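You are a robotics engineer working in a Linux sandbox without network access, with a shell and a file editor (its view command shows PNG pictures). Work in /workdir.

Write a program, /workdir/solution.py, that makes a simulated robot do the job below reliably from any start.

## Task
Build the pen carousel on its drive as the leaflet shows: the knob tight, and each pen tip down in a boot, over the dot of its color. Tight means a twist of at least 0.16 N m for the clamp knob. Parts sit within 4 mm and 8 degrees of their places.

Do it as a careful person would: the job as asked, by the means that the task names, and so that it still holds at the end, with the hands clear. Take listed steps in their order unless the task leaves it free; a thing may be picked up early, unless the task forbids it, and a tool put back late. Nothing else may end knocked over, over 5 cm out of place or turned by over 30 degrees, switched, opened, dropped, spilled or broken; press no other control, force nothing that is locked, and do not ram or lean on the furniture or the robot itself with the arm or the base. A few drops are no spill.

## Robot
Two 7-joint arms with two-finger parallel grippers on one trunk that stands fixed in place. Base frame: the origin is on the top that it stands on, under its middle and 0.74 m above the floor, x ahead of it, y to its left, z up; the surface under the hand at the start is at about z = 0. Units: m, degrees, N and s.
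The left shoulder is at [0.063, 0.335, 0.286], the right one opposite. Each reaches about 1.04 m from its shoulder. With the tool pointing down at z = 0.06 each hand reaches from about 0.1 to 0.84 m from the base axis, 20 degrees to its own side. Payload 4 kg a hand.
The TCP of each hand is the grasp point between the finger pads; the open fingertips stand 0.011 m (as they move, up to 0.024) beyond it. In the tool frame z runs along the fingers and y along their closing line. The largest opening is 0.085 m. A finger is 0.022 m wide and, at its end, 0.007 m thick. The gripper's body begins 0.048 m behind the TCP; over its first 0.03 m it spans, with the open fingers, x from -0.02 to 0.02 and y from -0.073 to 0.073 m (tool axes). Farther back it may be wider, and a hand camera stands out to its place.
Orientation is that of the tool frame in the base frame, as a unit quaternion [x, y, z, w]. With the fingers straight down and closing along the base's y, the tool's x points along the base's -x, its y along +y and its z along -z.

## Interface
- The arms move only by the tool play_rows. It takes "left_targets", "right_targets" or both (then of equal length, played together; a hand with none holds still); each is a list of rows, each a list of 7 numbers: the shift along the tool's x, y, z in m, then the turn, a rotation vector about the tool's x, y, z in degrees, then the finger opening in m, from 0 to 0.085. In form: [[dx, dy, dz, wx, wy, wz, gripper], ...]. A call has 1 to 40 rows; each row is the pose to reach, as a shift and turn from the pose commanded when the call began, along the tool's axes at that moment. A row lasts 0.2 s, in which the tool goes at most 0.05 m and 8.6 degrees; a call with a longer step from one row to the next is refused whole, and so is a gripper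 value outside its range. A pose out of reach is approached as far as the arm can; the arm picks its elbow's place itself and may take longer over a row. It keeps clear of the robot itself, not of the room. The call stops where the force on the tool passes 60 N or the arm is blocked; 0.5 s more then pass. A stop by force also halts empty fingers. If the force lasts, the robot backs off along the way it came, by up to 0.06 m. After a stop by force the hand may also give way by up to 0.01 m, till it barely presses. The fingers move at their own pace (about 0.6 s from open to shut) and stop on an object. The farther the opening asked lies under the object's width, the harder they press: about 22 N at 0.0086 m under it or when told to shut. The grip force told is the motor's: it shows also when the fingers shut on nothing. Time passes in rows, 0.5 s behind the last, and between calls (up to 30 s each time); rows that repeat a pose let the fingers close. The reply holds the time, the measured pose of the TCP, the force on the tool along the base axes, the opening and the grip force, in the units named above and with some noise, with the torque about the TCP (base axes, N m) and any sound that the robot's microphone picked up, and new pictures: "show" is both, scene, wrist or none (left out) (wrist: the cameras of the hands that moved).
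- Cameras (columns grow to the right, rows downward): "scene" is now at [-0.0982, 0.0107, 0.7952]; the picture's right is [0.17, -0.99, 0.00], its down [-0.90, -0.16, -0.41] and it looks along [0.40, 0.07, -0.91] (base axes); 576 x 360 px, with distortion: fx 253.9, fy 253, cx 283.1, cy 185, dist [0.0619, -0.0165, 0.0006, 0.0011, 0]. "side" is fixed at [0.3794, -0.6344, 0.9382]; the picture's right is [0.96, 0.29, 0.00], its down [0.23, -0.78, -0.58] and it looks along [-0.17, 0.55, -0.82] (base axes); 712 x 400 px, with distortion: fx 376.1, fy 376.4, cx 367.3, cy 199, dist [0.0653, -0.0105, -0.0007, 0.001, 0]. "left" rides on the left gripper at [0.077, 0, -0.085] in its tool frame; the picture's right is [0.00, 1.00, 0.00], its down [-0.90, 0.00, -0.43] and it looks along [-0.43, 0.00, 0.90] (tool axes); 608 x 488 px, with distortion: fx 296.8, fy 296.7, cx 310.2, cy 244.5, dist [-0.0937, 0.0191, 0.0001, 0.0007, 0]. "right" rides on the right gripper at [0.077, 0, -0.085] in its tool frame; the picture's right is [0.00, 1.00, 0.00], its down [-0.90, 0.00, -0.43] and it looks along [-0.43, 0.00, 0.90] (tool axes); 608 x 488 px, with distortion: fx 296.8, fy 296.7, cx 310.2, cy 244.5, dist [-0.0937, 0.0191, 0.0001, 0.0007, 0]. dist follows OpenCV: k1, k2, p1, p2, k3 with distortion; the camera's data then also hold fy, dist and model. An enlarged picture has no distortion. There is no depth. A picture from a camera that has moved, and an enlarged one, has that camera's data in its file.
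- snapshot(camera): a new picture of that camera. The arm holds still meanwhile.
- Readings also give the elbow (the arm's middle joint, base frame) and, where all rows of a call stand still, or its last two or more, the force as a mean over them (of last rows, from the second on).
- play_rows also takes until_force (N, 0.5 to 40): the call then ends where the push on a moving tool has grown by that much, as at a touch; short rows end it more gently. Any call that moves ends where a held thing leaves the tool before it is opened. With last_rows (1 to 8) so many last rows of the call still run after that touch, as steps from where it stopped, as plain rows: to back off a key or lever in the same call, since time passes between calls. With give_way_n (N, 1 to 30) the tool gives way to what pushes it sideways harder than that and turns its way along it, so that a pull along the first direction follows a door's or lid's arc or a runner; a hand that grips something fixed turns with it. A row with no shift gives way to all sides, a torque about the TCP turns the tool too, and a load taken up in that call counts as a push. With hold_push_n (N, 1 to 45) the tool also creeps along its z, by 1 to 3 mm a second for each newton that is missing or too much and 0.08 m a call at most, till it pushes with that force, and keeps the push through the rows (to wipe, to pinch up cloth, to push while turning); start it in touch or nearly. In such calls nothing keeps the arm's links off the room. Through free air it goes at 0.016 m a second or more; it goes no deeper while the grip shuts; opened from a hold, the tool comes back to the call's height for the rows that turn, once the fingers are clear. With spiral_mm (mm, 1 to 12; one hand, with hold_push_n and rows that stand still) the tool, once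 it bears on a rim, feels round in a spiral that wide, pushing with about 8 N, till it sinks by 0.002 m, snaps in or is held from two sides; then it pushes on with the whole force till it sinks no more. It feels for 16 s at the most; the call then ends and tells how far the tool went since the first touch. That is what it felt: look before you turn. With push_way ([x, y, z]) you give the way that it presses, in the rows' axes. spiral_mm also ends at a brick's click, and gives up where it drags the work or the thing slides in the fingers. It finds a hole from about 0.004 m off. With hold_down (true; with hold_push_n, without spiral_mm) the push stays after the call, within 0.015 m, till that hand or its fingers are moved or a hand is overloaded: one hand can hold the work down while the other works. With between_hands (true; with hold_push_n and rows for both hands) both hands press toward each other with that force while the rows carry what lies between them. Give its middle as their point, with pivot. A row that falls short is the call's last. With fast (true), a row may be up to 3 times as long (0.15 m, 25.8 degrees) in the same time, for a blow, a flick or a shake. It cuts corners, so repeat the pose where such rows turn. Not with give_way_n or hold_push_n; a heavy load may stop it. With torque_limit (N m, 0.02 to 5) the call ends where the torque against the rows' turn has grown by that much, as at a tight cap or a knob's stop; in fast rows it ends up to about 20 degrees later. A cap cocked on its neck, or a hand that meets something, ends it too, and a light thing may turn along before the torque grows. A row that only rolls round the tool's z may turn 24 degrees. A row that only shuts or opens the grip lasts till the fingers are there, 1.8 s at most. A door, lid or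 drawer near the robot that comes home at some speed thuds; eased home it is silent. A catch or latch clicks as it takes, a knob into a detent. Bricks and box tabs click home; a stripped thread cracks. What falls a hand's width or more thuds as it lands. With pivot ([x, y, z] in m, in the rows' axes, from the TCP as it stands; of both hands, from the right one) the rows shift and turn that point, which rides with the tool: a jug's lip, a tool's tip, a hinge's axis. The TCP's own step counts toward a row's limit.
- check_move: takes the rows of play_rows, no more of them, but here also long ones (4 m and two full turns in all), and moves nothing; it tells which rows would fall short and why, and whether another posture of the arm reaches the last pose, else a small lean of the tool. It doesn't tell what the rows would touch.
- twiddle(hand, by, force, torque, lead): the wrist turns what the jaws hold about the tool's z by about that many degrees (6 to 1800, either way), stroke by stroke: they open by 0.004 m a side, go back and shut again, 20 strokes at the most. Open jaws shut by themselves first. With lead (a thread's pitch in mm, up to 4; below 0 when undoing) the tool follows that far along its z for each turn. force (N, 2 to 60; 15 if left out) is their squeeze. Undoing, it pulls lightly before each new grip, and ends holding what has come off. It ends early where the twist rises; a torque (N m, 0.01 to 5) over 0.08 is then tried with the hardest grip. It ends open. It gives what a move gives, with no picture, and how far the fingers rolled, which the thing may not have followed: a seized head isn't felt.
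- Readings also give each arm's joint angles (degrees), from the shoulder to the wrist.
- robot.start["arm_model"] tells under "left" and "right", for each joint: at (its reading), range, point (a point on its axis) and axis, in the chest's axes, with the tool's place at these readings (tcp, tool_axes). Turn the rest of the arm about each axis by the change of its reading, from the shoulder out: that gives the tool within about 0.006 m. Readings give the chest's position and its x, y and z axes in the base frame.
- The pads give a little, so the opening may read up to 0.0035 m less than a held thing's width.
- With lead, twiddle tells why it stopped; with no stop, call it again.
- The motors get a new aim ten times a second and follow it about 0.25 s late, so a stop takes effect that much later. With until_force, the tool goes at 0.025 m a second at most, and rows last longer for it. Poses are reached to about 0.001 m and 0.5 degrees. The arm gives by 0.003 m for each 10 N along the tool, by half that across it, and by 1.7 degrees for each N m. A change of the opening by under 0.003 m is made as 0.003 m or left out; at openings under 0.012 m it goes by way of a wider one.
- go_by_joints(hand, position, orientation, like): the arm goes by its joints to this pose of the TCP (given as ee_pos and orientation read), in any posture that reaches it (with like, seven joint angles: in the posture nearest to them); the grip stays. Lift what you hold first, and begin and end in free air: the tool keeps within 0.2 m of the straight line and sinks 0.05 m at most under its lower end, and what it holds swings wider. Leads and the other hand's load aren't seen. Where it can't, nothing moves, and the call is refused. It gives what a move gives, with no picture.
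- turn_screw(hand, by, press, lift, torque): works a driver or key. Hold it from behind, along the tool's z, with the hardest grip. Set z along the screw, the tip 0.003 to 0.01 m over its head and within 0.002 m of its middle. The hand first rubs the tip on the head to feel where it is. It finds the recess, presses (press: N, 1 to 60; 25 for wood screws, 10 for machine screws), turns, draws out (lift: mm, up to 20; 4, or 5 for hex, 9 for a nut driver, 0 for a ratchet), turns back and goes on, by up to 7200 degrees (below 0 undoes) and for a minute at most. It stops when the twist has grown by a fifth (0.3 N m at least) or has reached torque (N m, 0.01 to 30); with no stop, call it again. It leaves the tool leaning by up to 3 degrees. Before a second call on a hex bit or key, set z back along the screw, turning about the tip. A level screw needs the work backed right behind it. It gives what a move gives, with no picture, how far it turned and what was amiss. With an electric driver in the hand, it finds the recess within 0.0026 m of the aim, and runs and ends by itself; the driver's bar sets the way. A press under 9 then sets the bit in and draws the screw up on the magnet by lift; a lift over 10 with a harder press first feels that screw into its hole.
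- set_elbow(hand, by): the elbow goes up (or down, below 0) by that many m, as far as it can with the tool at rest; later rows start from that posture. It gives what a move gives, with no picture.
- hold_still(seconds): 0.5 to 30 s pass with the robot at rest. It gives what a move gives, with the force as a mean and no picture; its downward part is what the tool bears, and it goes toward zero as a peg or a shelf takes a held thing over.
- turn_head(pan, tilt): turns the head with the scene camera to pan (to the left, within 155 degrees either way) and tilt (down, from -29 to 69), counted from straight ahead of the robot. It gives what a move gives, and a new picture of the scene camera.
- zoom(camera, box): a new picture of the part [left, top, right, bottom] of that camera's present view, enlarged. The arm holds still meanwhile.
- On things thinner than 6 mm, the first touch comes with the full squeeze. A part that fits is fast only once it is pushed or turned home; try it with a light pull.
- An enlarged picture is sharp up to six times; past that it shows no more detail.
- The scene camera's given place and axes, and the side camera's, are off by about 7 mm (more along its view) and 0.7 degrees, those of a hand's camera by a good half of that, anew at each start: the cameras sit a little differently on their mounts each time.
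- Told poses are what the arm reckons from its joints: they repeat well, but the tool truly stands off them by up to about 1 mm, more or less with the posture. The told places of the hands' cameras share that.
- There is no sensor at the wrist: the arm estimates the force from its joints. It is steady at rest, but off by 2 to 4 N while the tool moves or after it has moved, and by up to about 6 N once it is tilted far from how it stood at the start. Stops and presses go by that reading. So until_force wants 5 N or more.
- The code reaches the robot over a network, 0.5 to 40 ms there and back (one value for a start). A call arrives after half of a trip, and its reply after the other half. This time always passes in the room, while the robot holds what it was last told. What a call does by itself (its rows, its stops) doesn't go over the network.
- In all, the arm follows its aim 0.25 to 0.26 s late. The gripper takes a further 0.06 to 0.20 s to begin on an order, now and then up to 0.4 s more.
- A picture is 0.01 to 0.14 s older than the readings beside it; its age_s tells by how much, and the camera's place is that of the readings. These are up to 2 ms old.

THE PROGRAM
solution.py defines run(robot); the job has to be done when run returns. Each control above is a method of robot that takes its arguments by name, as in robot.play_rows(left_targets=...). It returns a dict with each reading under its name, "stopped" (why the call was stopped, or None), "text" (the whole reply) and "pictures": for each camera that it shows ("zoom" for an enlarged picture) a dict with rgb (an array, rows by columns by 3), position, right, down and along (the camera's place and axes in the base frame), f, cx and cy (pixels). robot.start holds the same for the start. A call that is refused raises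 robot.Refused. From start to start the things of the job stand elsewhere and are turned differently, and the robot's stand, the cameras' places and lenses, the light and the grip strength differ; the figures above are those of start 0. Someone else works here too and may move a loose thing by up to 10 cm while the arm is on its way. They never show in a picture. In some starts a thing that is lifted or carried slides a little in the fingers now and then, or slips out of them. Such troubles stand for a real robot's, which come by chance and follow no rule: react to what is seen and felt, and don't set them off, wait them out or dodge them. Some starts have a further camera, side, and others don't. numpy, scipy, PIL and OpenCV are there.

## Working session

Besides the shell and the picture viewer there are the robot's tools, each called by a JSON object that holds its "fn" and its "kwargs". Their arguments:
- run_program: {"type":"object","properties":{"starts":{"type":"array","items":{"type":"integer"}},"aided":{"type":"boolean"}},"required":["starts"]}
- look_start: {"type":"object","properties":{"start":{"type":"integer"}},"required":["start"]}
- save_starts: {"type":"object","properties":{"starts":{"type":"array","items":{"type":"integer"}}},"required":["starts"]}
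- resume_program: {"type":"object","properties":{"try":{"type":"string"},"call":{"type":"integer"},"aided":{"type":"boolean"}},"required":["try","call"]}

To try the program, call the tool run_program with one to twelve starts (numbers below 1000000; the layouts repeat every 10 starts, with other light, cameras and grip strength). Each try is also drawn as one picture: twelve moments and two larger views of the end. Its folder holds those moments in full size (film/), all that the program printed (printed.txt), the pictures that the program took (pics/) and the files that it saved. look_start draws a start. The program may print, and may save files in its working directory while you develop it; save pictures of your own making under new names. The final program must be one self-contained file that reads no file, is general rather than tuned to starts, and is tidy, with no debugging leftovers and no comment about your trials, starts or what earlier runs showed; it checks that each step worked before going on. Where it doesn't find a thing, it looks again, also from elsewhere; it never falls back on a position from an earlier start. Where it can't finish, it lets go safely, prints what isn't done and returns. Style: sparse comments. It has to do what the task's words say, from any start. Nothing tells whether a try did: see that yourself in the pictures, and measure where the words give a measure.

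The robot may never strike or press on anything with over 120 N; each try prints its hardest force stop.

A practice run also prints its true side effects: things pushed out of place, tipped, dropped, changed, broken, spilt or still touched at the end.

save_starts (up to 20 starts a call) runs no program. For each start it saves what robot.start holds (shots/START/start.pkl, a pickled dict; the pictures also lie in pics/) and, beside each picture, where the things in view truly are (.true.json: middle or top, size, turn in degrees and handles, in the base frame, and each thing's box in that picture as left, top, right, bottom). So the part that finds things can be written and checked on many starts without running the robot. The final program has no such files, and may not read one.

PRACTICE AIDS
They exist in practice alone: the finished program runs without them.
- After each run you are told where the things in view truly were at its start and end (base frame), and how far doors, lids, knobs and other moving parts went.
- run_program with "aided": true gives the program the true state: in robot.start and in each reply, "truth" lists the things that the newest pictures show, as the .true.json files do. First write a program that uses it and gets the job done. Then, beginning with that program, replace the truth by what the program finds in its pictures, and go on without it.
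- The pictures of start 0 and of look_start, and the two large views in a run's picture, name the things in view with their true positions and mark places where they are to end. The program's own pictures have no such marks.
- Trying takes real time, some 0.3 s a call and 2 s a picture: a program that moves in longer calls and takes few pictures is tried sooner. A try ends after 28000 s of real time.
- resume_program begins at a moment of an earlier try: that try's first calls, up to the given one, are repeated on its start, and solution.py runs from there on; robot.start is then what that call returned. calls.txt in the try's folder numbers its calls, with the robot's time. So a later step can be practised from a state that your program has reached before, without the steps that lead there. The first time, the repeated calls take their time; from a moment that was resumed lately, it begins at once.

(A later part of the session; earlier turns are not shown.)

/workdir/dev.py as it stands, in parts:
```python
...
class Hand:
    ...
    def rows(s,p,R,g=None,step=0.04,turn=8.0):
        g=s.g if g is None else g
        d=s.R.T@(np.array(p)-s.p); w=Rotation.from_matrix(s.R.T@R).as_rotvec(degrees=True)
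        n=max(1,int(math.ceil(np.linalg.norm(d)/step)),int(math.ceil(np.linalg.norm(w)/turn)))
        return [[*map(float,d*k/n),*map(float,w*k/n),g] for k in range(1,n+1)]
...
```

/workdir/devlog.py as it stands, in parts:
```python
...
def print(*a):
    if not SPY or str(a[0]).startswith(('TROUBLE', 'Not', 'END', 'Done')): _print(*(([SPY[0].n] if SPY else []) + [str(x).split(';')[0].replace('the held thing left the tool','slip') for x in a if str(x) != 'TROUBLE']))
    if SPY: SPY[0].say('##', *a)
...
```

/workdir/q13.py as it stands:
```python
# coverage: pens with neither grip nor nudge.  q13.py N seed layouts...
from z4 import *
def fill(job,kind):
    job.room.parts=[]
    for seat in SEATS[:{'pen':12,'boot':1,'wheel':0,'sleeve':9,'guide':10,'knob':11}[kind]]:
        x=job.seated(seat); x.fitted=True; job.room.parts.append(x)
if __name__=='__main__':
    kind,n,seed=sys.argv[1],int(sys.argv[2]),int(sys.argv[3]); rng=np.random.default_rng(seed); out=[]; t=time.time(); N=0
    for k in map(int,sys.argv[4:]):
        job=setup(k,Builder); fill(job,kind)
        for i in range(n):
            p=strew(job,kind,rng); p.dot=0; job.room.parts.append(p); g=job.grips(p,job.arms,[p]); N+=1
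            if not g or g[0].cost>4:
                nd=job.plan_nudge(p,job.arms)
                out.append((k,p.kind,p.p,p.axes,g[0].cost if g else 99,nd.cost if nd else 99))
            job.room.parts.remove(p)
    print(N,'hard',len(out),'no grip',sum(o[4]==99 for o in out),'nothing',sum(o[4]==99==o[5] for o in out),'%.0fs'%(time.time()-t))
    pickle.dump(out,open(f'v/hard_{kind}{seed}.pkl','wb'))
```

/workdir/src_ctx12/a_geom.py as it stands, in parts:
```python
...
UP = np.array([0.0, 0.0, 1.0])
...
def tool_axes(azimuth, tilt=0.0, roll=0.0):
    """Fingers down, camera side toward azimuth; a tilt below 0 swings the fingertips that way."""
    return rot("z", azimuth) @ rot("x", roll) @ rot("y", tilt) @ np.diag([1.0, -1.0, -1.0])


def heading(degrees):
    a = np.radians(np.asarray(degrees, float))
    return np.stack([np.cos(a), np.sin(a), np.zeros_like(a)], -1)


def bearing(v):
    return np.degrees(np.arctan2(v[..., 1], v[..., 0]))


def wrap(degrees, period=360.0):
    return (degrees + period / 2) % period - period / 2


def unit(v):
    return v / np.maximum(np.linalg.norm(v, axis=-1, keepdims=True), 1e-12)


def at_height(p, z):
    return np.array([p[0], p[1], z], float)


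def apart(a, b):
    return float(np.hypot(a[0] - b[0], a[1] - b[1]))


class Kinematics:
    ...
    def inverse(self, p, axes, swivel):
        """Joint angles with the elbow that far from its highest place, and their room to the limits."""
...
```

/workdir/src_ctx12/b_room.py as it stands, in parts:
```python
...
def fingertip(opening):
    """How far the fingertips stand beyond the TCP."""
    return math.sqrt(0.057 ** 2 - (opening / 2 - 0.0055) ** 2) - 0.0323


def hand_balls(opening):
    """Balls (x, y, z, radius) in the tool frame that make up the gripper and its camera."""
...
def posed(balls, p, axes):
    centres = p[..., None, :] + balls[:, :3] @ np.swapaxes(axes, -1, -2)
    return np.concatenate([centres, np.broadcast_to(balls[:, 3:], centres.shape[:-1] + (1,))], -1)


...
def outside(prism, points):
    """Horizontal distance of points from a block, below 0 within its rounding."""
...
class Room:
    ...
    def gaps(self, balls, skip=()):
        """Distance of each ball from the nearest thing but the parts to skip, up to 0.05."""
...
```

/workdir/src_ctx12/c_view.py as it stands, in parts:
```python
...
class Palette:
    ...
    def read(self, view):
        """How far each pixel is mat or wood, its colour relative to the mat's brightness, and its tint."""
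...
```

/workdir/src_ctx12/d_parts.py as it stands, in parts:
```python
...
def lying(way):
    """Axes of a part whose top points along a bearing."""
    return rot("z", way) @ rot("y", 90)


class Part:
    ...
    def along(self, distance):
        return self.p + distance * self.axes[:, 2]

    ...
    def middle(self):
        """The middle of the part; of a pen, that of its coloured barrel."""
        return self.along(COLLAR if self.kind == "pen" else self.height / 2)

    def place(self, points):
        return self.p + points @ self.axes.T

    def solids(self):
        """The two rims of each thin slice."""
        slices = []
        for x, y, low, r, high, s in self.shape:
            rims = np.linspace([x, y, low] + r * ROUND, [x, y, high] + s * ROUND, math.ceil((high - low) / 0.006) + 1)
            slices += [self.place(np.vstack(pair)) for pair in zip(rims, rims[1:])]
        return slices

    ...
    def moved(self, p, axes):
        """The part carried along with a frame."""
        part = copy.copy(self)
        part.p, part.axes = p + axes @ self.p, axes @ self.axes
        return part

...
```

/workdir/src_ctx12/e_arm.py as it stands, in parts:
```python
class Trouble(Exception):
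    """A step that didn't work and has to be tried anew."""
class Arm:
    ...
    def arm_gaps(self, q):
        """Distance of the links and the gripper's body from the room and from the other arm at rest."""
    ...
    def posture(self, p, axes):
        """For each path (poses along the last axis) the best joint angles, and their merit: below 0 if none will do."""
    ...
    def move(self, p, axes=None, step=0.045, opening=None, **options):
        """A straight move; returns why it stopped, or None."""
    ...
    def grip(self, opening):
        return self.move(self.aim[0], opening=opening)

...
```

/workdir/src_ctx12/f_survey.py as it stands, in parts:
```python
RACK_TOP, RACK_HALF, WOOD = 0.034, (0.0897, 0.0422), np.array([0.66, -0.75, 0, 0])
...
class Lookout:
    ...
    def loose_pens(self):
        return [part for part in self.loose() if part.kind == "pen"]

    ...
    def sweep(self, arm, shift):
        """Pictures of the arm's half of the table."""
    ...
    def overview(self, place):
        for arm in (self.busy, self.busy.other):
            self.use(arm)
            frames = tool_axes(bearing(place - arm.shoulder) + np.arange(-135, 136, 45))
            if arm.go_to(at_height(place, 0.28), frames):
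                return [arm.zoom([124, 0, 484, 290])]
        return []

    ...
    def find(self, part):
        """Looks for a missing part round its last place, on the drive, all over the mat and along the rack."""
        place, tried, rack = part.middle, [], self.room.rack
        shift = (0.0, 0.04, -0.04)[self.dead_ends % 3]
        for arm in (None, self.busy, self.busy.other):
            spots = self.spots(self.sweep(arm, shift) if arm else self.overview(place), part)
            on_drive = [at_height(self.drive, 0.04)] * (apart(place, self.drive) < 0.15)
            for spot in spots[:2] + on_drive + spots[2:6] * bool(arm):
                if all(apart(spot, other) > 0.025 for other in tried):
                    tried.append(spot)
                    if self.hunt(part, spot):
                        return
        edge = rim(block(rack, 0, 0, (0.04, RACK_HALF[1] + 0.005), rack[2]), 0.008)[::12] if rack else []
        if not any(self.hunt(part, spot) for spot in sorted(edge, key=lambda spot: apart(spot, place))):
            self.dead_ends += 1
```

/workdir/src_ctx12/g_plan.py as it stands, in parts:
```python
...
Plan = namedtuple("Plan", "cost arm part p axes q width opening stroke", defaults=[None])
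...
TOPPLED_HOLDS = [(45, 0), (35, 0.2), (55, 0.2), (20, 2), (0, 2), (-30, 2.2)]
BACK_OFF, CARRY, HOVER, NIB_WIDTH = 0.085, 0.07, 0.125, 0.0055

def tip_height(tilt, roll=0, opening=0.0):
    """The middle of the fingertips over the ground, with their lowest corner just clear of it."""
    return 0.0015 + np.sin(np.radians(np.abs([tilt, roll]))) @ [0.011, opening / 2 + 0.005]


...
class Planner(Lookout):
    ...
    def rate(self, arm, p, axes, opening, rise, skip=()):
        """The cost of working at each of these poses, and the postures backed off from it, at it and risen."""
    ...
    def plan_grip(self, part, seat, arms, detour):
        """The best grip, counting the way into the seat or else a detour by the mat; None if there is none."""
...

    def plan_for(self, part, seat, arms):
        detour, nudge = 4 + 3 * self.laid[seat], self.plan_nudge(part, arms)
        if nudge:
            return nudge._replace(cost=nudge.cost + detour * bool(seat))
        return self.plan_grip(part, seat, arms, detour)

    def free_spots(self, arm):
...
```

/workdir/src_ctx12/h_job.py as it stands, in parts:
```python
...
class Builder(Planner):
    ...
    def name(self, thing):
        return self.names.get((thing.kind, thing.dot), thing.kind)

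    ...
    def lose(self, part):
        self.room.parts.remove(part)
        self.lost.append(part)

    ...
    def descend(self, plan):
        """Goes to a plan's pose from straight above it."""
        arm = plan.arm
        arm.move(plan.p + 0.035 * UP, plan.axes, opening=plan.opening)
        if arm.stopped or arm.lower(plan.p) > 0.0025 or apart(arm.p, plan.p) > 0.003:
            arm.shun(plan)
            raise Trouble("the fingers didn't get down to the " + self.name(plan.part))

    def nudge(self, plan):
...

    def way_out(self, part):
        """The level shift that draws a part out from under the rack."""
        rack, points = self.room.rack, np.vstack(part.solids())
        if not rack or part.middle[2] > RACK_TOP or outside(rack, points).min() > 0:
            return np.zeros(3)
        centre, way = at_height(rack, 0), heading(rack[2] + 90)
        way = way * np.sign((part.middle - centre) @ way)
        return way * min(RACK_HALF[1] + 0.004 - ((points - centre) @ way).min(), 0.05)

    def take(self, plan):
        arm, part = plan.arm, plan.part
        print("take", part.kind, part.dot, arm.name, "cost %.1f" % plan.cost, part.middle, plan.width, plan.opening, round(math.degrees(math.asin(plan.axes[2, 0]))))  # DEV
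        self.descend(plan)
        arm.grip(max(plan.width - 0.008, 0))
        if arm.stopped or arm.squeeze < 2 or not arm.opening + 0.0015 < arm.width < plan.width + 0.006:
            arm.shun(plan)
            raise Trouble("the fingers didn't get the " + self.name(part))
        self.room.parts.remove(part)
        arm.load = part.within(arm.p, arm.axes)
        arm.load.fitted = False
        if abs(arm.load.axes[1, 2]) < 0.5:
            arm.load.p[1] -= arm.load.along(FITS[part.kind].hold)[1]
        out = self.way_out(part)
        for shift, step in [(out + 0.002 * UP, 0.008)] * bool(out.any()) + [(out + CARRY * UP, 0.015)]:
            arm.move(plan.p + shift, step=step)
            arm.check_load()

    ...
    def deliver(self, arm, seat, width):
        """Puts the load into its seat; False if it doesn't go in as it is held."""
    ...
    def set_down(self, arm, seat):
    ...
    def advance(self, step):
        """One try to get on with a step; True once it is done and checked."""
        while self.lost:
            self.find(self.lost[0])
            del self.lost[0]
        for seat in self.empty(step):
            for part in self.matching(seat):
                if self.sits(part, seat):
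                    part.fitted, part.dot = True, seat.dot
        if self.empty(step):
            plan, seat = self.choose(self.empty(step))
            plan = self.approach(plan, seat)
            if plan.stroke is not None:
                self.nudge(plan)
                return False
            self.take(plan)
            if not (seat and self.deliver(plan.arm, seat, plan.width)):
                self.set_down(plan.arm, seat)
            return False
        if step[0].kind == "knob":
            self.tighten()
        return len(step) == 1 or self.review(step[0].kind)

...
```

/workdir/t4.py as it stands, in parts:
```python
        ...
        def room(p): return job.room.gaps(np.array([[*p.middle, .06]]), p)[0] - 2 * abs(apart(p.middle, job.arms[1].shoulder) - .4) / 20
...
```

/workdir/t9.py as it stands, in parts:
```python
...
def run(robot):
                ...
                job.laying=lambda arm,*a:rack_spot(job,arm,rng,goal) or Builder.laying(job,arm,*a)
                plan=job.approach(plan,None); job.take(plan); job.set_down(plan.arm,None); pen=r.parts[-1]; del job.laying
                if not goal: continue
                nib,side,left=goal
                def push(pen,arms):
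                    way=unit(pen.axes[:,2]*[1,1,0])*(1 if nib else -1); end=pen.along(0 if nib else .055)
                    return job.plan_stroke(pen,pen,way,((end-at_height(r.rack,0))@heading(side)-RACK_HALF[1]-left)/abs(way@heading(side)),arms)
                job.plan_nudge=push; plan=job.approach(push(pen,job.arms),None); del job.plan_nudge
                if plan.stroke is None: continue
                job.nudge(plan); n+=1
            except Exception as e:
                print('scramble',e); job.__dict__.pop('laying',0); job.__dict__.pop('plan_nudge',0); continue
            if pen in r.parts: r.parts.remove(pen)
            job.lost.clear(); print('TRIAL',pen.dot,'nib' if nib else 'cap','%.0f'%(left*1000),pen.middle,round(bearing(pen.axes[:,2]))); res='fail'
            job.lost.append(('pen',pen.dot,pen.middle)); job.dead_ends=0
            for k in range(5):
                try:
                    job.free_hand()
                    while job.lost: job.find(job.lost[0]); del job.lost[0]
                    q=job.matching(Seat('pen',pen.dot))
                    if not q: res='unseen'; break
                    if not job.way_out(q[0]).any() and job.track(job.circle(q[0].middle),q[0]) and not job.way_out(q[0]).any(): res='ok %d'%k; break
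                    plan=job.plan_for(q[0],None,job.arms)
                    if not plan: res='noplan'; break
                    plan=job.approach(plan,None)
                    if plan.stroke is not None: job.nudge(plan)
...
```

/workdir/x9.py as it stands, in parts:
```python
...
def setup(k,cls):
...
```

```bash
cd /workdir && python3 - <<'E'
import re
g=open('src/g_plan.py').read(); h=open('src/h_job.py').read(); f=open('src/f_survey.py').read()
a=h.index('    def way_out(self, part):'); b=h.index('    def take(self, plan):')
way_out=h[a:b]
h=h[:a]+'''    def draw_out(self, plan):
        arm, pen = plan.arm, plan.part
        print("draw", pen.dot, arm.name, "cost %.1f" % plan.cost, pen.middle, round(bearing(pen.axes[:, 2])), plan.opening, plan.p, round(math.degrees(math.asin(plan.axes[2, 0]))))  # DEV
        self.descend(plan)
        arm.grip(0)
        caught = arm.width > 0.001
        print("   caught", arm.width, arm.squeeze, arm.stopped)  # DEV
        arm.move(plan.p + plan.stroke, step=0.005, until_force=15)
        arm.grip(arm.width + 0.012)
        arm.move(at_height(arm.p, 0.12), step=0.015)
        pen.p += caught * plan.stroke
        self.lose(pen)
        if not caught:
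            self.dead_ends += 1
            raise Trouble("the %s doesn't come out from under the rack" % self.name(pen))

'''+h[b:]
h=h.replace('''            if plan.stroke is not None:
                self.nudge(plan)
                return False
            self.take(plan)
            if not (seat and self.deliver(plan.arm, seat, plan.width)):
                self.set_down(plan.arm, seat)
            return False
''','''            if plan.stroke is None:
                self.take(plan)
                if not (seat and self.deliver(plan.arm, seat, plan.width)):
                    self.set_down(plan.arm, seat)
            elif plan.opening:
                self.draw_out(plan)
            else:
                self.nudge(plan)
            return False
''')
g=g.replace('''    def plan_for(self, part, seat, arms):
''',way_out+'''    def plan_draw(self, pen, arms):
        """A plan to shut the fingers along the rack's edge on what shows of a pen, and to draw it out; or None."""
        rack, out = self.room.rack, self.way_out(pen)
        if pen.kind != "pen" or not out.any():
            return None
        way = unit(out)
        mouth = at_height(pen.middle + (RACK_HALF[1] - (pen.middle - at_height(rack, 0)) @ way) * way, 0)
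        points = np.vstack(pen.solids()) - mouth
        shown = points[points @ way > 0.004] @ np.cross(UP, way)
        if not len(shown):
            return None
        opening, plans = min(2 * np.abs(shown).max() + 0.01, 0.085), []
        for arm, lean, turn in itertools.product(arms, (0, 8, 16), (0, 180)):
            axes = tool_axes([bearing(way) + turn], -lean if turn else lean)
            p = mouth + 0.0135 * way + (tip_height(lean) - 0.0005) * UP - fingertip(0) * axes[..., 2]
            cost, q = self.rate(arm, p, axes, opening, CARRY, [pen])
            cost += self.rate(arm, p + DRAW * way, axes, 0.02, CARRY, self.loose_pens())[0] / 2 + lean / 6 + turn / 300
            if np.isfinite(cost[0]):
                plans.append(Plan(8 + cost[0], arm, pen, p[0], axes[0], q[0], 0, opening, DRAW * way))
        return min(plans, key=lambda plan: plan.cost, default=None)

    def plan_for(self, part, seat, arms):
''')
g=g.replace('''        return self.plan_grip(part, seat, arms, detour)
''','''        return self.plan_grip(part, seat, arms, detour) or self.plan_draw(part, arms)
''')
g=g.replace("BACK_OFF, CARRY, HOVER, NIB_WIDTH = 0.085, 0.07, 0.125, 0.0055","BACK_OFF, CARRY, HOVER, DRAW, NIB_WIDTH = 0.085, 0.07, 0.125, 0.04, 0.0055")
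f=f.replace('''        for arm in (None, self.busy, self.busy.other):
            spots = self.spots(self.sweep(arm, shift) if arm else self.overview(place), part)
            on_drive = [at_height(self.drive, 0.04)] * (apart(place, self.drive) < 0.15)
            for spot in spots[:2] + on_drive + spots[2:6] * bool(arm):
''','''        hideouts = [at_height(self.drive, 0.04)] * (apart(place, self.drive) < 0.15)
        hideouts += [place] * bool(rack and outside(rack, place) < 0.02 and place[2] < RACK_TOP)
        for arm in (None, self.busy, self.busy.other):
            spots = self.spots(self.sweep(arm, shift) if arm else self.overview(place), part)
            for spot in spots[:2] + hideouts + spots[2:6] * bool(arm):
''')
open('src/g_plan.py','w').write(g); open('src/h_job.py','w').write(h); open('src/f_survey.py','w').write(f)
E
cat x9.py | head -30; cat mk.sh; grep -n "def tool_axes" -A10 src/a_geom.py; grep -n "def lying" -A4 src/d_parts.py
```

```text
# offline planner check over saved rooms
from lg import *
from sim import Fake
def setup(k,cls):
    job=cls(Fake(k)); 
    for arm in job.arms: job.park(arm)
    d=pickle.load(open(f'v/room{k}.pkl','rb')); r=job.room
    r.fixtures,r.wall,r.to_unknown,r.unknown_top=d['fixtures'],d['wall'],d['to_unknown'],.3; job.drive,job.flats=d['drive'],d['flats']; r.enter_ground(r.to_unknown>0,job.drive)
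    r.parts=[]; r.rack=next(b for b in r.fixtures if b[6]==RACK_TOP)
    if r.fixtures[1][6]>.1: r.fixtures[1:2]=[block(job.drive, 0.09, 0, (0.006, 0.006), job.flats), block(job.drive, 0.102, 0.003)]
    for kind,p,axes,dot in d['parts']:
        x=Part(kind,p,axes); x.dot=dot; r.parts.append(x)
    return job
def tilt(a): return np.degrees(np.arctan2(a[2,0],-a[2,2]))
SEATS=[Seat('wheel',None)]+[Seat('boot',k) for k in range(8)]+[Seat(n,None) for n in('sleeve','guide','knob')]+[Seat('pen',k) for k in(1,0,7,6,3,2,5,4)]
if __name__=='__main__':
  for k in map(int,sys.argv[1:]):
    job=setup(k,Planner); print('layout',k)
    for seat in SEATS:
        t=time.time()
        part=next(p for p in job.room.parts if p.kind==seat.kind and not p.fitted and (p.kind!='pen' or p.dot==seat.dot))
        plan=job.plan_grip(part,seat,job.arms); s='NONE'
        if plan:
            load=part.moved(-plan.axes.T@plan.p,plan.axes.T); on=job.placing(plan.arm,load,seat,plan.width,plan.q[2],part)
            s='%s c%.1f t%.0f w%.0f o%.0f'%(plan.arm.name[0],plan.cost,tilt(plan.axes),plan.width*1e3,plan.opening*1e3)
            if on: s+=' -> c%.1f az%.0f t%.0f'%(on.cost,wrap(bearing(on.axes[:,0])-45*(seat.dot or 0)),tilt(on.axes))
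            else:
                job.room.parts.remove(part); plan.arm.p,plan.arm.q,keep=plan.p+CARRY*UP,plan.q[2],(plan.arm.p,plan.arm.q)
                lay=job.laying(plan.arm,load,seat,plan.width); plan.arm.p,plan.arm.q=keep; job.room.parts.append(part)
                s+=' RELAY '+('c%.1f %s'%(lay.cost,lay.part.middle.round(2)) if lay else 'NONE')
#!/bin/sh
cat src/*.py devlog.py ${1:-t3.py} > solution.py && python -m py_compile solution.py
32:def tool_axes(azimuth, tilt=0.0, roll=0.0):
33-    """Fingers down, camera side toward azimuth; a tilt below 0 swings the fingertips that way."""
34-    return rot("z", azimuth) @ rot("x", roll) @ rot("y", tilt) @ np.diag([1.0, -1.0, -1.0])
35-
36-
37-def heading(degrees):
38-    a = np.radians(np.asarray(degrees, float))
39-    return np.stack([np.cos(a), np.sin(a), np.zeros_like(a)], -1)
40-
41-
42-def bearing(v):
22:def lying(way):
23-    """Axes of a part whose top points along a bearing."""
24-    return rot("z", way) @ rot("y", 90)
25-
26-
```

```bash
cd /workdir && ./mk.sh && cat > q20.py <<'E'
from q13 import *
rng=np.random.default_rng(int(sys.argv[1])); rows=[]
for k in map(int,sys.argv[3:]):
    job=setup(k,Builder); fill(job,'pen'); r=job.room
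    for i in range(int(sys.argv[2])):
        side=r.rack[2]+rng.choice([90,-90]); way=rng.uniform(0,360); out=rng.uniform(.004,.028)
        p=Part('pen',.0082*UP,lying(way),0); pts=np.vstack(p.solids())
        p=p.moved(at_height(r.rack,0)+(RACK_HALF[1]+out-(pts@heading(side)).max())*heading(side)+(rng.uniform(-.05,.05)-p.along(.0275)@heading(side+90))*heading(side+90),np.eye(3))
        if not job.way_out(p).any(): continue
        r.parts.append(p); t=time.time(); pl=job.plan_for(p,None,job.arms); r.parts.remove(p)
        kind='none' if not pl else 'grip' if pl.stroke is None else 'draw' if pl.opening else 'nudge'
        rows.append((kind,round(out*1000),round(abs(wrap(way-side))),pl and round(pl.cost,1),round(time.time()-t,1),k,round(side)))
for kind in('grip','nudge','draw','none'):
    x=[r[1:4] for r in rows if r[0]==kind]; print(kind,len(x),sorted(x) if kind!='grip' else '')
print(max(r[4] for r in rows))
E
(python3 q20.py 1 16 0 1 2 3 4 > v/o1.txt 2>&1 &  python3 q20.py 2 16 5 6 7 8 9 > v/o2.txt 2>&1; wait); cat v/o1.txt v/o2.txt | sed 's/np.float64//g' | cut -c1-900
```

```text
Traceback (most recent call last):
  File "/workdir/q20.py", line 4, in <module>
    job=setup(k,Builder); fill(job,'pen'); r=job.room
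  File "/workdir/x9.py", line 7, in setup
    d=pickle.load(open(f'v/room{k}.pkl','rb')); r=job.room
                  ~~~~^^^^^^^^^^^^^^^^^^^^^^^
FileNotFoundError: [Errno 2] No such file or directory: 'v/room4.pkl'
grip 27 
nudge 2 [(20, 106, (8.5)), (24, 65, (7.5))]
draw 27 [(4, 96, (9.7)), (6, 71, (9.7)), (6, 82, (9.7)), (6, 83, (9.7)), (6, 86, (9.7)), (8, 39, (10.9)), (8, 42, (11.0)), (8, 57, (9.7)), (8, 62, (9.8)), (8, 116, (9.7)), (8, 149, (10.3)), (9, 38, (9.7)), (9, 172, (9.7)), (10, 31, (10.8)), (10, 33, (9.8)), (10, 172, (9.7)), (11, 108, (9.8)), (11, 115, (10.3)), (11, 164, (9.7)), (13, 55, (10.7)), (14, 84, (9.7)), (15, 69, (9.8)), (15, 76, (9.7)), (15, 107, (9.7)), (15, 139, (10.6)), (16, 44, (10.9)), (16, 138, (9.8))]
none 18 [(4, 73, None), (4, 167, None), (5, 65, None), (5, 106, None), (5, 140, None), (8, 119, None), (9, 158, None), (10, 84, None), (10, 106, None), (10, 141, None), (11, 41, None), (13, 121, None), (14, 126, None), (15, 149, None), (17, 48, None), (17, 111, None), (19, 108, None), (20, 56, None)]
7.4
```

```bash
cd /workdir && ls v/room*.pkl && cat > q21.py <<'E'
from q13 import *
for k in map(int,sys.argv[1:]):
    job=setup(k,Builder); fill(job,'pen'); r=job.room
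    for s in (90,-90):
        side=r.rack[2]+s; line=[]
        for along in np.arange(-.06,.061,.02):
            p=Part('pen',.0082*UP,lying(side+135),0); pts=np.vstack(p.solids())
            lat=heading(r.rack[2])*np.sign(heading(r.rack[2])[1])
            p=p.moved(at_height(r.rack,0)+(RACK_HALF[1]+.012-(pts@heading(side)).max())*heading(side)+(along-p.middle@lat)*lat,np.eye(3))
            r.parts.append(p); pl=job.plan_draw(p,job.arms); r.parts.remove(p)
            line.append('%s%.1f'%(pl.arm.name[0],pl.cost) if pl else '--')
        print(k,np.round(r.rack[:2],3),round(wrap(side)),line)
E
python3 q21.py $(ls v/room*.pkl | grep -o '[0-9]' | tr '\n' ' ')
```

```text
v/room0.pkl
v/room1.pkl
v/room15.pkl
v/room2.pkl
v/room3.pkl
v/room5.pkl
v/room6.pkl
v/room7.pkl
v/room8.pkl
v/room9.pkl
0 [ 0.277 -0.221] 180 ['--', 'l11.4', 'l10.6', 'l10.3', 'l10.2', 'l10.0', 'l9.9']
0 [ 0.277 -0.221] 0 ['r9.7', 'r9.7', 'r9.7', 'r9.7', 'r9.7', 'r9.7', 'r9.7']
1 [ 0.225 -0.22 ] 180 ['--', '--', '--', '--', 'l10.4', 'l10.1', 'l9.9']
1 [ 0.225 -0.22 ] 0 ['r10.5', 'r10.5', 'l10.4', 'l10.3', 'l10.2', 'r9.9', 'r9.7']
1 [ 0.225 -0.22 ] 180 ['--', '--', '--', '--', 'l10.4', 'l10.1', 'l9.9']
1 [ 0.225 -0.22 ] 0 ['r10.5', 'r10.5', 'l10.4', 'l10.3', 'l10.2', 'r9.9', 'r9.7']
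5 [ 0.277 -0.271] -180 ['--', '--', '--', '--', 'l10.9', 'l10.4', 'l10.2']
5 [ 0.277 -0.271] 0 ['r9.7', 'r9.7', 'r9.7', 'r9.7', 'r9.7', 'r9.7', 'r9.7']
2 [ 0.226 -0.319] -180 ['--', '--', '--', '--', '--', '--', '--']
2 [ 0.226 -0.319] 0 ['r10.5', 'r10.6', 'r10.6', 'r10.6', 'r10.6', 'r10.5', 'r10.5']
3 [ 0.277 -0.27 ] -180 ['--', '--', '--', '--', 'l10.9', 'l10.4', 'l10.2']
3 [ 0.277 -0.27 ] 0 ['r9.8', 'r9.7', 'r9.7', 'r9.7', 'r9.7', 'r9.7', 'r9.7']
5 [ 0.277 -0.271] -180 ['--', '--', '--', '--', 'l10.9', 'l10.4', 'l10.2']
5 [ 0.277 -0.271] 0 ['r9.7', 'r9.7', 'r9.7', 'r9.7', 'r9.7', 'r9.7', 'r9.7']
6 [ 0.274 -0.369] 180 ['--', '--', '--', '--', '--', '--', '--']
6 [ 0.274 -0.369] 0 ['r9.7', 'r9.7', 'r9.7', 'r9.7', 'r9.8', 'r9.8', 'r9.8']
7 [ 0.224 -0.32 ] -180 ['--', '--', '--', '--', '--', '--', '--']
7 [ 0.224 -0.32 ] 0 ['r10.5', 'r10.6', 'r10.6', 'r10.6', 'r10.6', 'r10.5', 'r10.5']
8 [ 0.275 -0.319] 180 ['--', '--', '--', '--', '--', '--', 'l11.4']
8 [ 0.275 -0.319] 0 ['r9.7', 'r9.8', 'r9.8', 'r9.8', 'r9.8', 'r9.7', 'r9.7']
9 [ 0.276 -0.271] -180 ['--', '--', '--', '--', 'l10.9', 'l10.5', 'l10.2']
9 [ 0.276 -0.271] 0 ['r9.8', 'r9.8', 'r9.7', 'r9.7', 'r9.7', 'r9.7', 'r9.7']
```

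```bash
cd /workdir && sed -n '1,148p' src/e_arm.py
```

```text
class Trouble(Exception):
    """A step that didn't work and has to be tried anew."""


class Arm:
    def __init__(self, robot, name, room):
        self.robot, self.name, self.room = robot, name, room
        self.kinematics = Kinematics(robot.start["arm_model"][name], np.array(robot.start["chest position"]))
        self.shoulder = self.kinematics.shoulder
        self.side = np.sign(self.shoulder[1])
        self.other = self.load = self.palette = None
        self.mount, self.offset, self.failed, self.trail = np.zeros(6), np.zeros(3), [], deque(maxlen=16)
        self.read(robot.start)
        self.aim, self.at_rest = (self.p, self.axes), self.bulk()
        self.opening = min(self.width, 0.085)

    def read(self, reply):
        self.p = reply[self.name + "_ee_pos"] - self.offset
        self.axes = Rotation.from_quat(reply[self.name + "_orientation"]).as_matrix()
        self.q = np.array(reply[self.name + "_joint angles"], float)
        self.trail.append(self.q)
        self.width, self.squeeze = reply[self.name + "_width"], reply[self.name + "_finger_force"]
        self.stopped = reply.get("stopped")
        if self.stopped or "approached as far as" in reply.get("text", ""):
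            self.aim = self.p, self.axes

    def link_balls(self, q):
        """The forearm's balls, then the upper arm's."""
        elbow, wrist, _, _ = self.kinematics.forward(q)
        points = [wrist + t * (elbow - wrist) for t in (0, 0.25, 0.5, 0.75, 1)]
        points += [elbow + t * (self.shoulder - elbow) for t in (0.25, 0.5, 0.75)]
        radii = np.broadcast_to([0.065, 0.055, 0.055, 0.055, 0.07, 0.06, 0.06, 0.06], wrist.shape[:-1] + (8,))
        return np.concatenate([np.stack(points, -2), radii[..., None]], -1)

    def bulk(self):
        hand = np.vstack([hand_balls(0.085)[-13:], [0, 0, 0, 0.06]])
        return np.vstack([self.link_balls(self.q), posed(hand, self.p, self.axes)])

    def arm_gaps(self, q):
        """Distance of the links and the gripper's body from the room and from the other arm at rest."""
        rest = self.other.at_rest
        _, _, p, axes = self.kinematics.forward(q)
        links = self.link_balls(q)
        balls = np.concatenate([links, posed(np.vstack([hand_balls(0.04)[-7:], [0, 0, -0.03, 0.07]]), p, axes)], -2)
        between = np.linalg.norm(balls[..., None, :3] - rest[:, :3], axis=-1) - balls[..., 3:] - rest[:, 3]
        return np.concatenate([self.room.gaps(links[..., :6, :]), between.min(-1) - 0.01, links[..., :1, 2] - 0.09], -1)

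    def posture(self, p, axes):
        """For each path (poses along the last axis) the best joint angles, and their merit: below 0 if none will do."""
        swivels = np.array([0.0, -20, 20, -40, 40, -60, 60]).reshape((-1,) + (1,) * (p.ndim - 1))
        q, room = self.kinematics.inverse(p + 0 * swivels[..., None], axes, swivels)
        ease = ((room - [8, 6, 8, 1, 8, 5, 10]) / [20, 15, 20, 6, 20, 10, 25]).min(-1)
        ease = np.minimum(ease, np.minimum(np.abs(q[..., 5]) - 4, q[..., 3] - 25) / 12)
        smooth = np.abs(np.diff(q, axis=-2, prepend=q[..., :1, :])).max(-1) < 40
        merit = np.where(smooth, np.minimum(ease, 1), -1).min(-1)
        able = merit > 0
        merit[able] = np.minimum(merit[able], self.arm_gaps(q[able]).min((-1, -2)) / 0.03)
        merit = np.where(merit > 0, merit * (1 - np.abs(swivels[..., 0]) / 200), -1)
        best = merit.argmax(0)[None]
        return np.take_along_axis(q, best[..., None, None], 0)[0], merit.max(0)

    def all_gaps(self, q):
        _, _, p, axes = self.kinematics.forward(q)
        balls = hand_balls(max(self.width, self.opening))
        balls = posed(balls if self.load is None else np.vstack([balls, self.load.balls()]), p, axes)
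        return np.hstack([np.minimum(self.room.gaps(balls), balls[..., 2] - balls[..., 3]), self.arm_gaps(q)])

    def passable(self, start, end, margin):
        """Whether turning all joints evenly from start to end is free, and tame enough for go_by_joints."""
        q = np.linspace(start, end, int(np.abs(end - start).max() / 3) + 8)
        p = self.kinematics.forward(q)[2]
        way = p[-1] - p[0]
        along = np.clip((p - p[0]) @ way / (way @ way + 1e-9), 0, 1)
        astray = np.linalg.norm(p - p[0] - along[:, None] * way, axis=1).max()
        if astray > 0.17 or p[:, 2].min() < min(p[0, 2], p[-1, 2]) - 0.035:
            return False
        gaps = self.all_gaps(q)
        at_ends = np.minimum(gaps[0], gaps[-1])
        return bool((gaps >= np.minimum(at_ends - 0.3 * np.abs(at_ends) - 0.001, margin)).all())

    def waypoints(self, goal):
        """Postures over both ends, between them, and in the open in front of the shoulder."""
        _, _, ends, frames = self.kinematics.forward(np.array([self.q, goal]))
        turn = Rotation.from_matrix(frames[0].T @ frames[1]).as_rotvec()
        poses = [(ends[0] + t * (ends[1] - ends[0]) + rise * UP, frames[0] @ Rotation.from_rotvec(t * turn).as_matrix())
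                 for t in (0, 0.25, 0.5, 0.75, 1) for rise in (0.025, 0.06, 0.15)]
        poses += [(at_height(self.shoulder, z) + out * heading(way), tool_axes(way + spin))
                  for out, z in ((0.33, 0.3), (0.36, 0.17))
                  for way in self.side * np.array([-60, -30, 0]) for spin in range(-150, 151, 50)]
        q, merit = self.posture(*(np.array(column)[:, None] for column in zip(*poses)))
        return q[merit > 0, 0]

    def detours(self, goal, count):
        """Postures strewn round the direct way."""
        chance = np.random.default_rng(0)
        along = np.clip(chance.uniform(-0.2, 1.2, (count, 1)), 0, 1)
        q = self.q + along * (goal - self.q) + chance.normal(0, 15, (count, 7))
        low, high = self.kinematics.range.T
        return q[((q > low + 5) & (q < high - 5)).all(1) & (self.kinematics.forward(q)[3][:, 2, 2] < -0.3)]

    def travel(self, p, axes, goal):
        """Goes by the joints to a pose with the posture goal, over waypoints where needed; False if there is no way."""
        for strewn, margin in ((0, 0.02), (400, 0.02), (400, 0.007)):
            stops = np.vstack([self.waypoints(goal), self.trail, self.detours(goal, strewn)])
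            stops = stops[self.all_gaps(stops).min(1) > 0.6 * margin][:140]
            if self.follow_route(np.vstack([self.q, goal, stops]), (p, axes), margin):
                return True
        return False

    def lengths(self, nodes):
        """The length of the way between any two postures; a high way counts more with a load, which could fall far."""
        steps = nodes - nodes[:, None]
        turn = np.abs(steps).max(-1)
        if self.load is not None:
            heights = self.kinematics.forward(nodes[:, None] + np.multiply.outer([0.2, 0.5, 0.8], steps))[2][..., 2]
            turn *= 1 + 25 * np.maximum(heights - 0.17, 0).mean(0)
        return turn + 25

    def follow_route(self, nodes, end, margin):
        """Takes the shortest free route from the first posture to the second; False if there is none."""
        cost, alike = self.lengths(nodes), np.abs(nodes - nodes[:, None]).max(-1) < 15
        here, checked, refusals = 0, set(), np.zeros(len(nodes))
        while here != 1:
            route = [here]
            following = dijkstra(cost, indices=1, directed=False, return_predecessors=True)[1]
            while route[-1] != 1:
                route.append(following[route[-1]])
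                if route[-1] < 0:
                    return False
            legs = [leg for leg in zip(route, route[1:]) if leg not in checked]
            barred = next((leg for leg in legs if not self.passable(*nodes[list(leg)], margin)), None)
            checked.update(legs[:legs.index(barred)] if barred else legs)
            stop = route[1]
            if barred:
                cost[barred] = cost[barred[::-1]] = 0
            elif self.swing(*(end if stop == 1 else self.kinematics.forward(nodes[stop])[2:]), nodes[stop]):
                here = stop
            else:
                refusals += alike[stop]
                refused = np.outer(alike[here] | (refusals[stop] > 2), alike[stop])
                cost[refused | refused.T] = 0
        return True

    def swing(self, p, axes, like):
        self.aim, before = (p, axes), self.aim
        try:
```

```bash
cd /workdir && cat > q22.py <<'E'
from q13 import *
np.set_printoptions(linewidth=200,suppress=True)
job=setup(5,Builder); fill(job,'pen'); r=job.room; L,R=job.arms
print(R.at_rest[:8].round(2), R.q.round())
for y in (-.24,-.28,-.32,-.36,-.40):
  for az in (0,180):
    axes=tool_axes([az]); p=np.array([[.22,y,.025]])
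    sw=np.array([0.0,-20,20,-40,40,-60,60])[:,None,None]
    q,room=L.kinematics.inverse(p[:,None]+0*sw[...,None],axes[:,None],sw); q=q[:,0,0]; room=room[:,0,0]
    g=L.arm_gaps(q); i=g.min(1).argmax()
    print(y,az,'room',room.min(1).round(),'gap',(g.min(1)*1000).round(),g.argmin(1))
E
python3 q22.py
```

```text
[[ 0.36 -0.45  0.71  0.06]
 [ 0.29 -0.42  0.71  0.06]
 [ 0.21 -0.39  0.71  0.06]
 [ 0.14 -0.36  0.71  0.06]
 [ 0.07 -0.33  0.71  0.07]
 [ 0.07 -0.33  0.6   0.06]
 [ 0.06 -0.33  0.5   0.06]
 [ 0.06 -0.33  0.39  0.06]] [-22.   1.   0.  88.  -0.  91.  22.]
-0.24 0 room [65. 62. 62. 54. 54. 43. 43.] gap [ 33.  50. -34.  50. -70.  50. -60.] [4 0 4 0 4 0 4]
-0.24 180 room [65. 62. 53. 54. 40. 43. 32.] gap [ 33.  50. -34.  50. -70.  50. -60.] [4 0 4 0 4 0 4]
-0.28 0 room [59. 56. 56. 50. 50. 40. 40.] gap [ 33.  40. -21.  40. -54.  40. -60.] [4 6 4 6 4 6 5]
-0.28 180 room [59. 56. 56. 50. 46. 40. 39.] gap [ 33.  40. -21.  40. -54.  40. -60.] [4 6 4 6 4 6 5]
-0.32 0 room [47. 47. 47. 44. 44. 37. 37.] gap [ 28.  33.  -9.  33. -42.  33. -60.] [5 6 5 6 5 6 5]
-0.32 180 room [47. 47. 47. 44. 44. 37. 37.] gap [ 28.  33.  -9.  33. -42.  33. -60.] [5 6 5 6 5 6 5]
-0.36 0 room [29. 29. 29. 29. 29. 29. 29.] gap [ 23.  35.  -1.  35. -23.  35. -39.] [5 6 5 6 5 6 5]
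-0.36 180 room [29. 29. 29. 29. 29. 29. 29.] gap [ 23.  35.  -1.  35. -23.  35. -39.] [5 6 5 6 5 6 5]
-0.4 0 room [-2. -2. -2. -2. -2. -2. -2.] gap [19. 19. 19. 19. 19. 19. 19.] [5 5 5 5 5 5 5]
-0.4 180 room [-2. -2. -2. -2. -2. -2. -2.] gap [19. 19. 19. 19. 19. 19. 19.] [5 5 5 5 5 5 5]
```

```bash
cd /workdir && cat > q22.py <<'E'
from q13 import *
np.set_printoptions(linewidth=200,suppress=True)
job=setup(5,Builder); fill(job,'pen'); r=job.room; L,R=job.arms
for y in (-.24,-.28,-.32,-.36):
  for az in (0,180):
   for x in (.221,.181):
    axes=tool_axes([az]); p=np.array([[x,y,.025]])
    path=np.stack([p+.085*UP,p,p+.07*UP],1)
    q,m=L.posture(path,axes[:,None])
    sw=np.array([0.0,-20,20,-40,40,-60,60])[:,None,None]
    qq,room=L.kinematics.inverse(path+0*sw[...,None],axes[:,None],sw)
    print(y,az,x,'gap %.1f'%(1000*r.gaps(posed(hand_balls(.05),p,axes)).min()),m.round(2),job.rate(L,p,axes,.05,CARRY)[0].round(1),qq[1,0].round()[:2].tolist(), L.arm_gaps(qq[1,0]).min(1).round(3),L.arm_gaps(qq[1,0]).argmin(1))
E
python3 q22.py
```

```text
-0.24 0 0.221 gap 2.6 [0.93] [1.9] [[62.0, 50.0, -26.0, 70.0, 22.0, 65.0, -88.0], [62.0, 57.0, -24.0, 73.0, 25.0, 55.0, -91.0]] [0.05  0.05  0.049] [0 0 6]
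-0.24 0 0.181 gap 39.8 [0.47] [0.9] [[65.0, 49.0, -26.0, 72.0, 22.0, 63.0, -93.0], [66.0, 56.0, -24.0, 76.0, 25.0, 54.0, -95.0]] [0.018 0.025 0.016] [6 6 6]
-0.24 180 0.221 gap 2.6 [0.93] [1.9] [[62.0, 50.0, -26.0, 70.0, 22.0, 65.0, 92.0], [62.0, 57.0, -24.0, 73.0, 25.0, 55.0, 89.0]] [0.05  0.05  0.049] [0 0 6]
-0.24 180 0.181 gap 24.0 [0.47] [0.9] [[65.0, 49.0, -26.0, 72.0, 22.0, 63.0, 87.0], [66.0, 56.0, -24.0, 76.0, 25.0, 54.0, 85.0]] [0.018 0.025 0.016] [6 6 6]
-0.28 0 0.221 gap 2.6 [0.9] [2.1] [[65.0, 55.0, -24.0, 58.0, 21.0, 70.0, -87.0], [65.0, 61.0, -23.0, 62.0, 23.0, 61.0, -89.0]] [0.035 0.041 0.033] [6 6 6]
-0.28 0 0.181 gap 26.9 [-1.] [inf] [[68.0, 54.0, -24.0, 61.0, 21.0, 69.0, -91.0], [68.0, 60.0, -23.0, 65.0, 23.0, 59.0, -93.0]] [-0.002  0.006 -0.005] [6 6 6]
-0.28 180 0.221 gap 2.6 [0.9] [2.1] [[65.0, 55.0, -24.0, 58.0, 21.0, 70.0, 93.0], [65.0, 61.0, -23.0, 62.0, 23.0, 61.0, 91.0]] [0.035 0.041 0.033] [6 6 6]
-0.28 180 0.181 gap -10.9 [-1.] [inf] [[68.0, 54.0, -24.0, 61.0, 21.0, 69.0, 89.0], [68.0, 60.0, -23.0, 65.0, 23.0, 59.0, 87.0]] [-0.002  0.006 -0.005] [6 6 6]
-0.32 0 0.221 gap 2.6 [0.83] [2.2] [[69.0, 61.0, -22.0, 44.0, 20.0, 77.0, -85.0], [69.0, 67.0, -22.0, 49.0, 22.0, 68.0, -86.0]] [0.027 0.034 0.025] [6 6 6]
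-0.32 0 0.181 gap 13.7 [-1.] [inf] [[72.0, 60.0, -23.0, 47.0, 20.0, 76.0, -89.0], [71.0, 65.0, -22.0, 52.0, 22.0, 66.0, -90.0]] [-0.012 -0.003 -0.015] [6 6 6]
-0.32 180 0.221 gap 2.6 [0.83] [2.2] [[69.0, 61.0, -22.0, 44.0, 20.0, 77.0, 95.0], [69.0, 67.0, -22.0, 49.0, 22.0, 68.0, 94.0]] [0.027 0.034 0.025] [6 6 6]
-0.32 180 0.181 gap -28.0 [-1.] [inf] [[72.0, 60.0, -23.0, 47.0, 20.0, 76.0, 91.0], [71.0, 65.0, -22.0, 52.0, 22.0, 66.0, 90.0]] [-0.012 -0.003 -0.015] [6 6 6]
-0.36 0 0.221 gap 2.6 [-1.] [inf] [[73.0, 70.0, -21.0, 23.0, 20.0, 88.0, -81.0], [72.0, 74.0, -21.0, 30.0, 20.0, 78.0, -83.0]] [0.029 0.036 0.027] [6 6 6]
-0.36 0 0.181 gap 18.1 [-1.] [inf] [[76.0, 68.0, -21.0, 29.0, 20.0, 85.0, -86.0], [75.0, 72.0, -21.0, 35.0, 21.0, 75.0, -87.0]] [-0.009 -0.    -0.012] [6 6 6]
-0.36 180 0.221 gap 2.6 [-1.] [inf] [[73.0, 70.0, -21.0, 23.0, 20.0, 88.0, 99.0], [72.0, 74.0, -21.0, 30.0, 20.0, 78.0, 97.0]] [0.029 0.036 0.027] [6 6 6]
-0.36 180 0.181 gap -25.7 [-1.] [inf] [[76.0, 68.0, -21.0, 29.0, 20.0, 85.0, 94.0], [75.0, 72.0, -21.0, 35.0, 21.0, 75.0, 93.0]] [-0.009 -0.    -0.012] [6 6 6]
```

```bash
cd /workdir && python3 - <<'E'
g=open('src/g_plan.py').read()
a=g.index('    def plan_draw(self'); b=g.index('    def plan_for(self')
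g=g[:a]+'''    def plan_draw(self, pen, arms):
        """A plan to shut the fingers along the rack's edge on what shows of a pen, and to draw it out; or None."""
        out = self.way_out(pen)
        if pen.kind != "pen" or not out.any():
            return None
        way, lengths, plans = unit(out), np.array([[0.04], [0.025], [0.012]]), []
        mouth = at_height(pen.middle + (RACK_HALF[1] - (pen.middle - at_height(self.room.rack, 0)) @ way) * way, 0)
        points = np.vstack(pen.solids()) - mouth
        for arm, lean, turn in itertools.product(arms, range(-16, 17, 8), (0, 180)):
            axes = tool_axes([bearing(way) + turn], -lean if turn else lean)
            aside = 0.0135 + 0.0007 * max(-lean, 0)
            shown = points[points @ way > aside - 0.0095] @ np.cross(UP, way)
            opening = min(2 * np.abs(shown).max(initial=0) + 0.01, 0.085)
            p = mouth + aside * way + (tip_height(lean) - 0.0005) * UP - fingertip(0) * axes[..., 2]
            cost, q = self.rate(arm, p, axes, opening, CARRY, [pen])
            onward = self.rate(arm, p + lengths * way, axes[[0, 0, 0]], 0.02, CARRY, self.loose_pens())[0]
            cost = 10 + cost + onward / 2 + abs(lean) / 6 + turn / 300 - 50 * lengths[:, 0]
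            i = cost.argmin()
            if len(shown) and np.isfinite(cost[i]):
                plans.append(Plan(cost[i], arm, pen, p[0], axes[0], q[0], 0, opening, lengths[i] * way))
        return min(plans, key=lambda plan: plan.cost, default=None)

'''+g[b:]
g=g.replace("BACK_OFF, CARRY, HOVER, DRAW, NIB_WIDTH = 0.085, 0.07, 0.125, 0.04, 0.0055","BACK_OFF, CARRY, HOVER, NIB_WIDTH = 0.085, 0.07, 0.125, 0.0055")
open('src/g_plan.py','w').write(g)
E
./mk.sh; sed -i "s/line.append('%s%.1f'%(pl.arm.name\[0\],pl.cost) if pl else '--')/line.append('%s%.0f\/%.0f\/%.0f'%(pl.arm.name[0],pl.cost,tilt(pl.axes),1000*np.linalg.norm(pl.stroke)) if pl else '--')/" q21.py; python3 q21.py 0 1 2 5 6 8 | grep 180; sed -i 's/+.012-/+.019-/' q21.py;  python3 q21.py 0 1 2 5 6 8 | grep 180
```

```text
0 [ 0.277 -0.221] 180 ['l12/-8/40', 'l11/0/40', 'l11/0/40', 'l10/0/40', 'l10/0/40', 'l10/0/40', 'l10/0/40']
1 [ 0.225 -0.22 ] 180 ['l14/-8/12', 'l13/-8/25', 'l12/8/40', 'l11/8/40', 'l10/0/40', 'l10/0/40', 'l10/0/40']
2 [ 0.226 -0.319] -180 ['--', '--', 'l15/-8/12', 'l15/-8/12', 'l14/-8/12', 'l14/-8/12', 'l13/-8/25']
5 [ 0.277 -0.271] -180 ['l13/-8/40', 'l12/-8/40', 'l12/-8/40', 'l12/0/25', 'l11/0/40', 'l10/0/40', 'l10/0/40']
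6 [ 0.274 -0.369] 180 ['--', '--', '--', '--', 'l14/0/12', 'l13/-8/40', 'l12/-8/40']
8 [ 0.275 -0.319] 180 ['--', '--', 'l13/-8/40', 'l12/-8/40', 'l12/-8/40', 'l12/-8/40', 'l11/0/40']
0 [ 0.277 -0.221] 180 ['l12/-8/40', 'l11/0/40', 'l11/0/40', 'l10/0/40', 'l10/0/40', 'l10/0/40', 'l10/0/40']
1 [ 0.225 -0.22 ] 180 ['l14/-8/12', 'l13/-8/25', 'l12/8/40', 'l11/8/40', 'l10/0/40', 'l10/0/40', 'l10/0/40']
2 [ 0.226 -0.319] -180 ['--', '--', 'l15/-8/12', 'l15/-8/12', 'l14/-8/12', 'l14/-8/12', 'l13/-8/25']
5 [ 0.277 -0.271] -180 ['l13/-8/40', 'l12/-8/40', 'l12/-8/40', 'l12/0/25', 'l11/0/40', 'l10/0/40', 'l10/0/40']
6 [ 0.274 -0.369] 180 ['r15/16/12', '--', '--', '--', 'l14/0/12', 'l13/-8/40', 'l12/-8/40']
8 [ 0.275 -0.319] 180 ['--', '--', 'l13/-8/40', 'l12/-8/40', 'l12/-8/40', 'l12/-8/40', 'l11/0/40']
```

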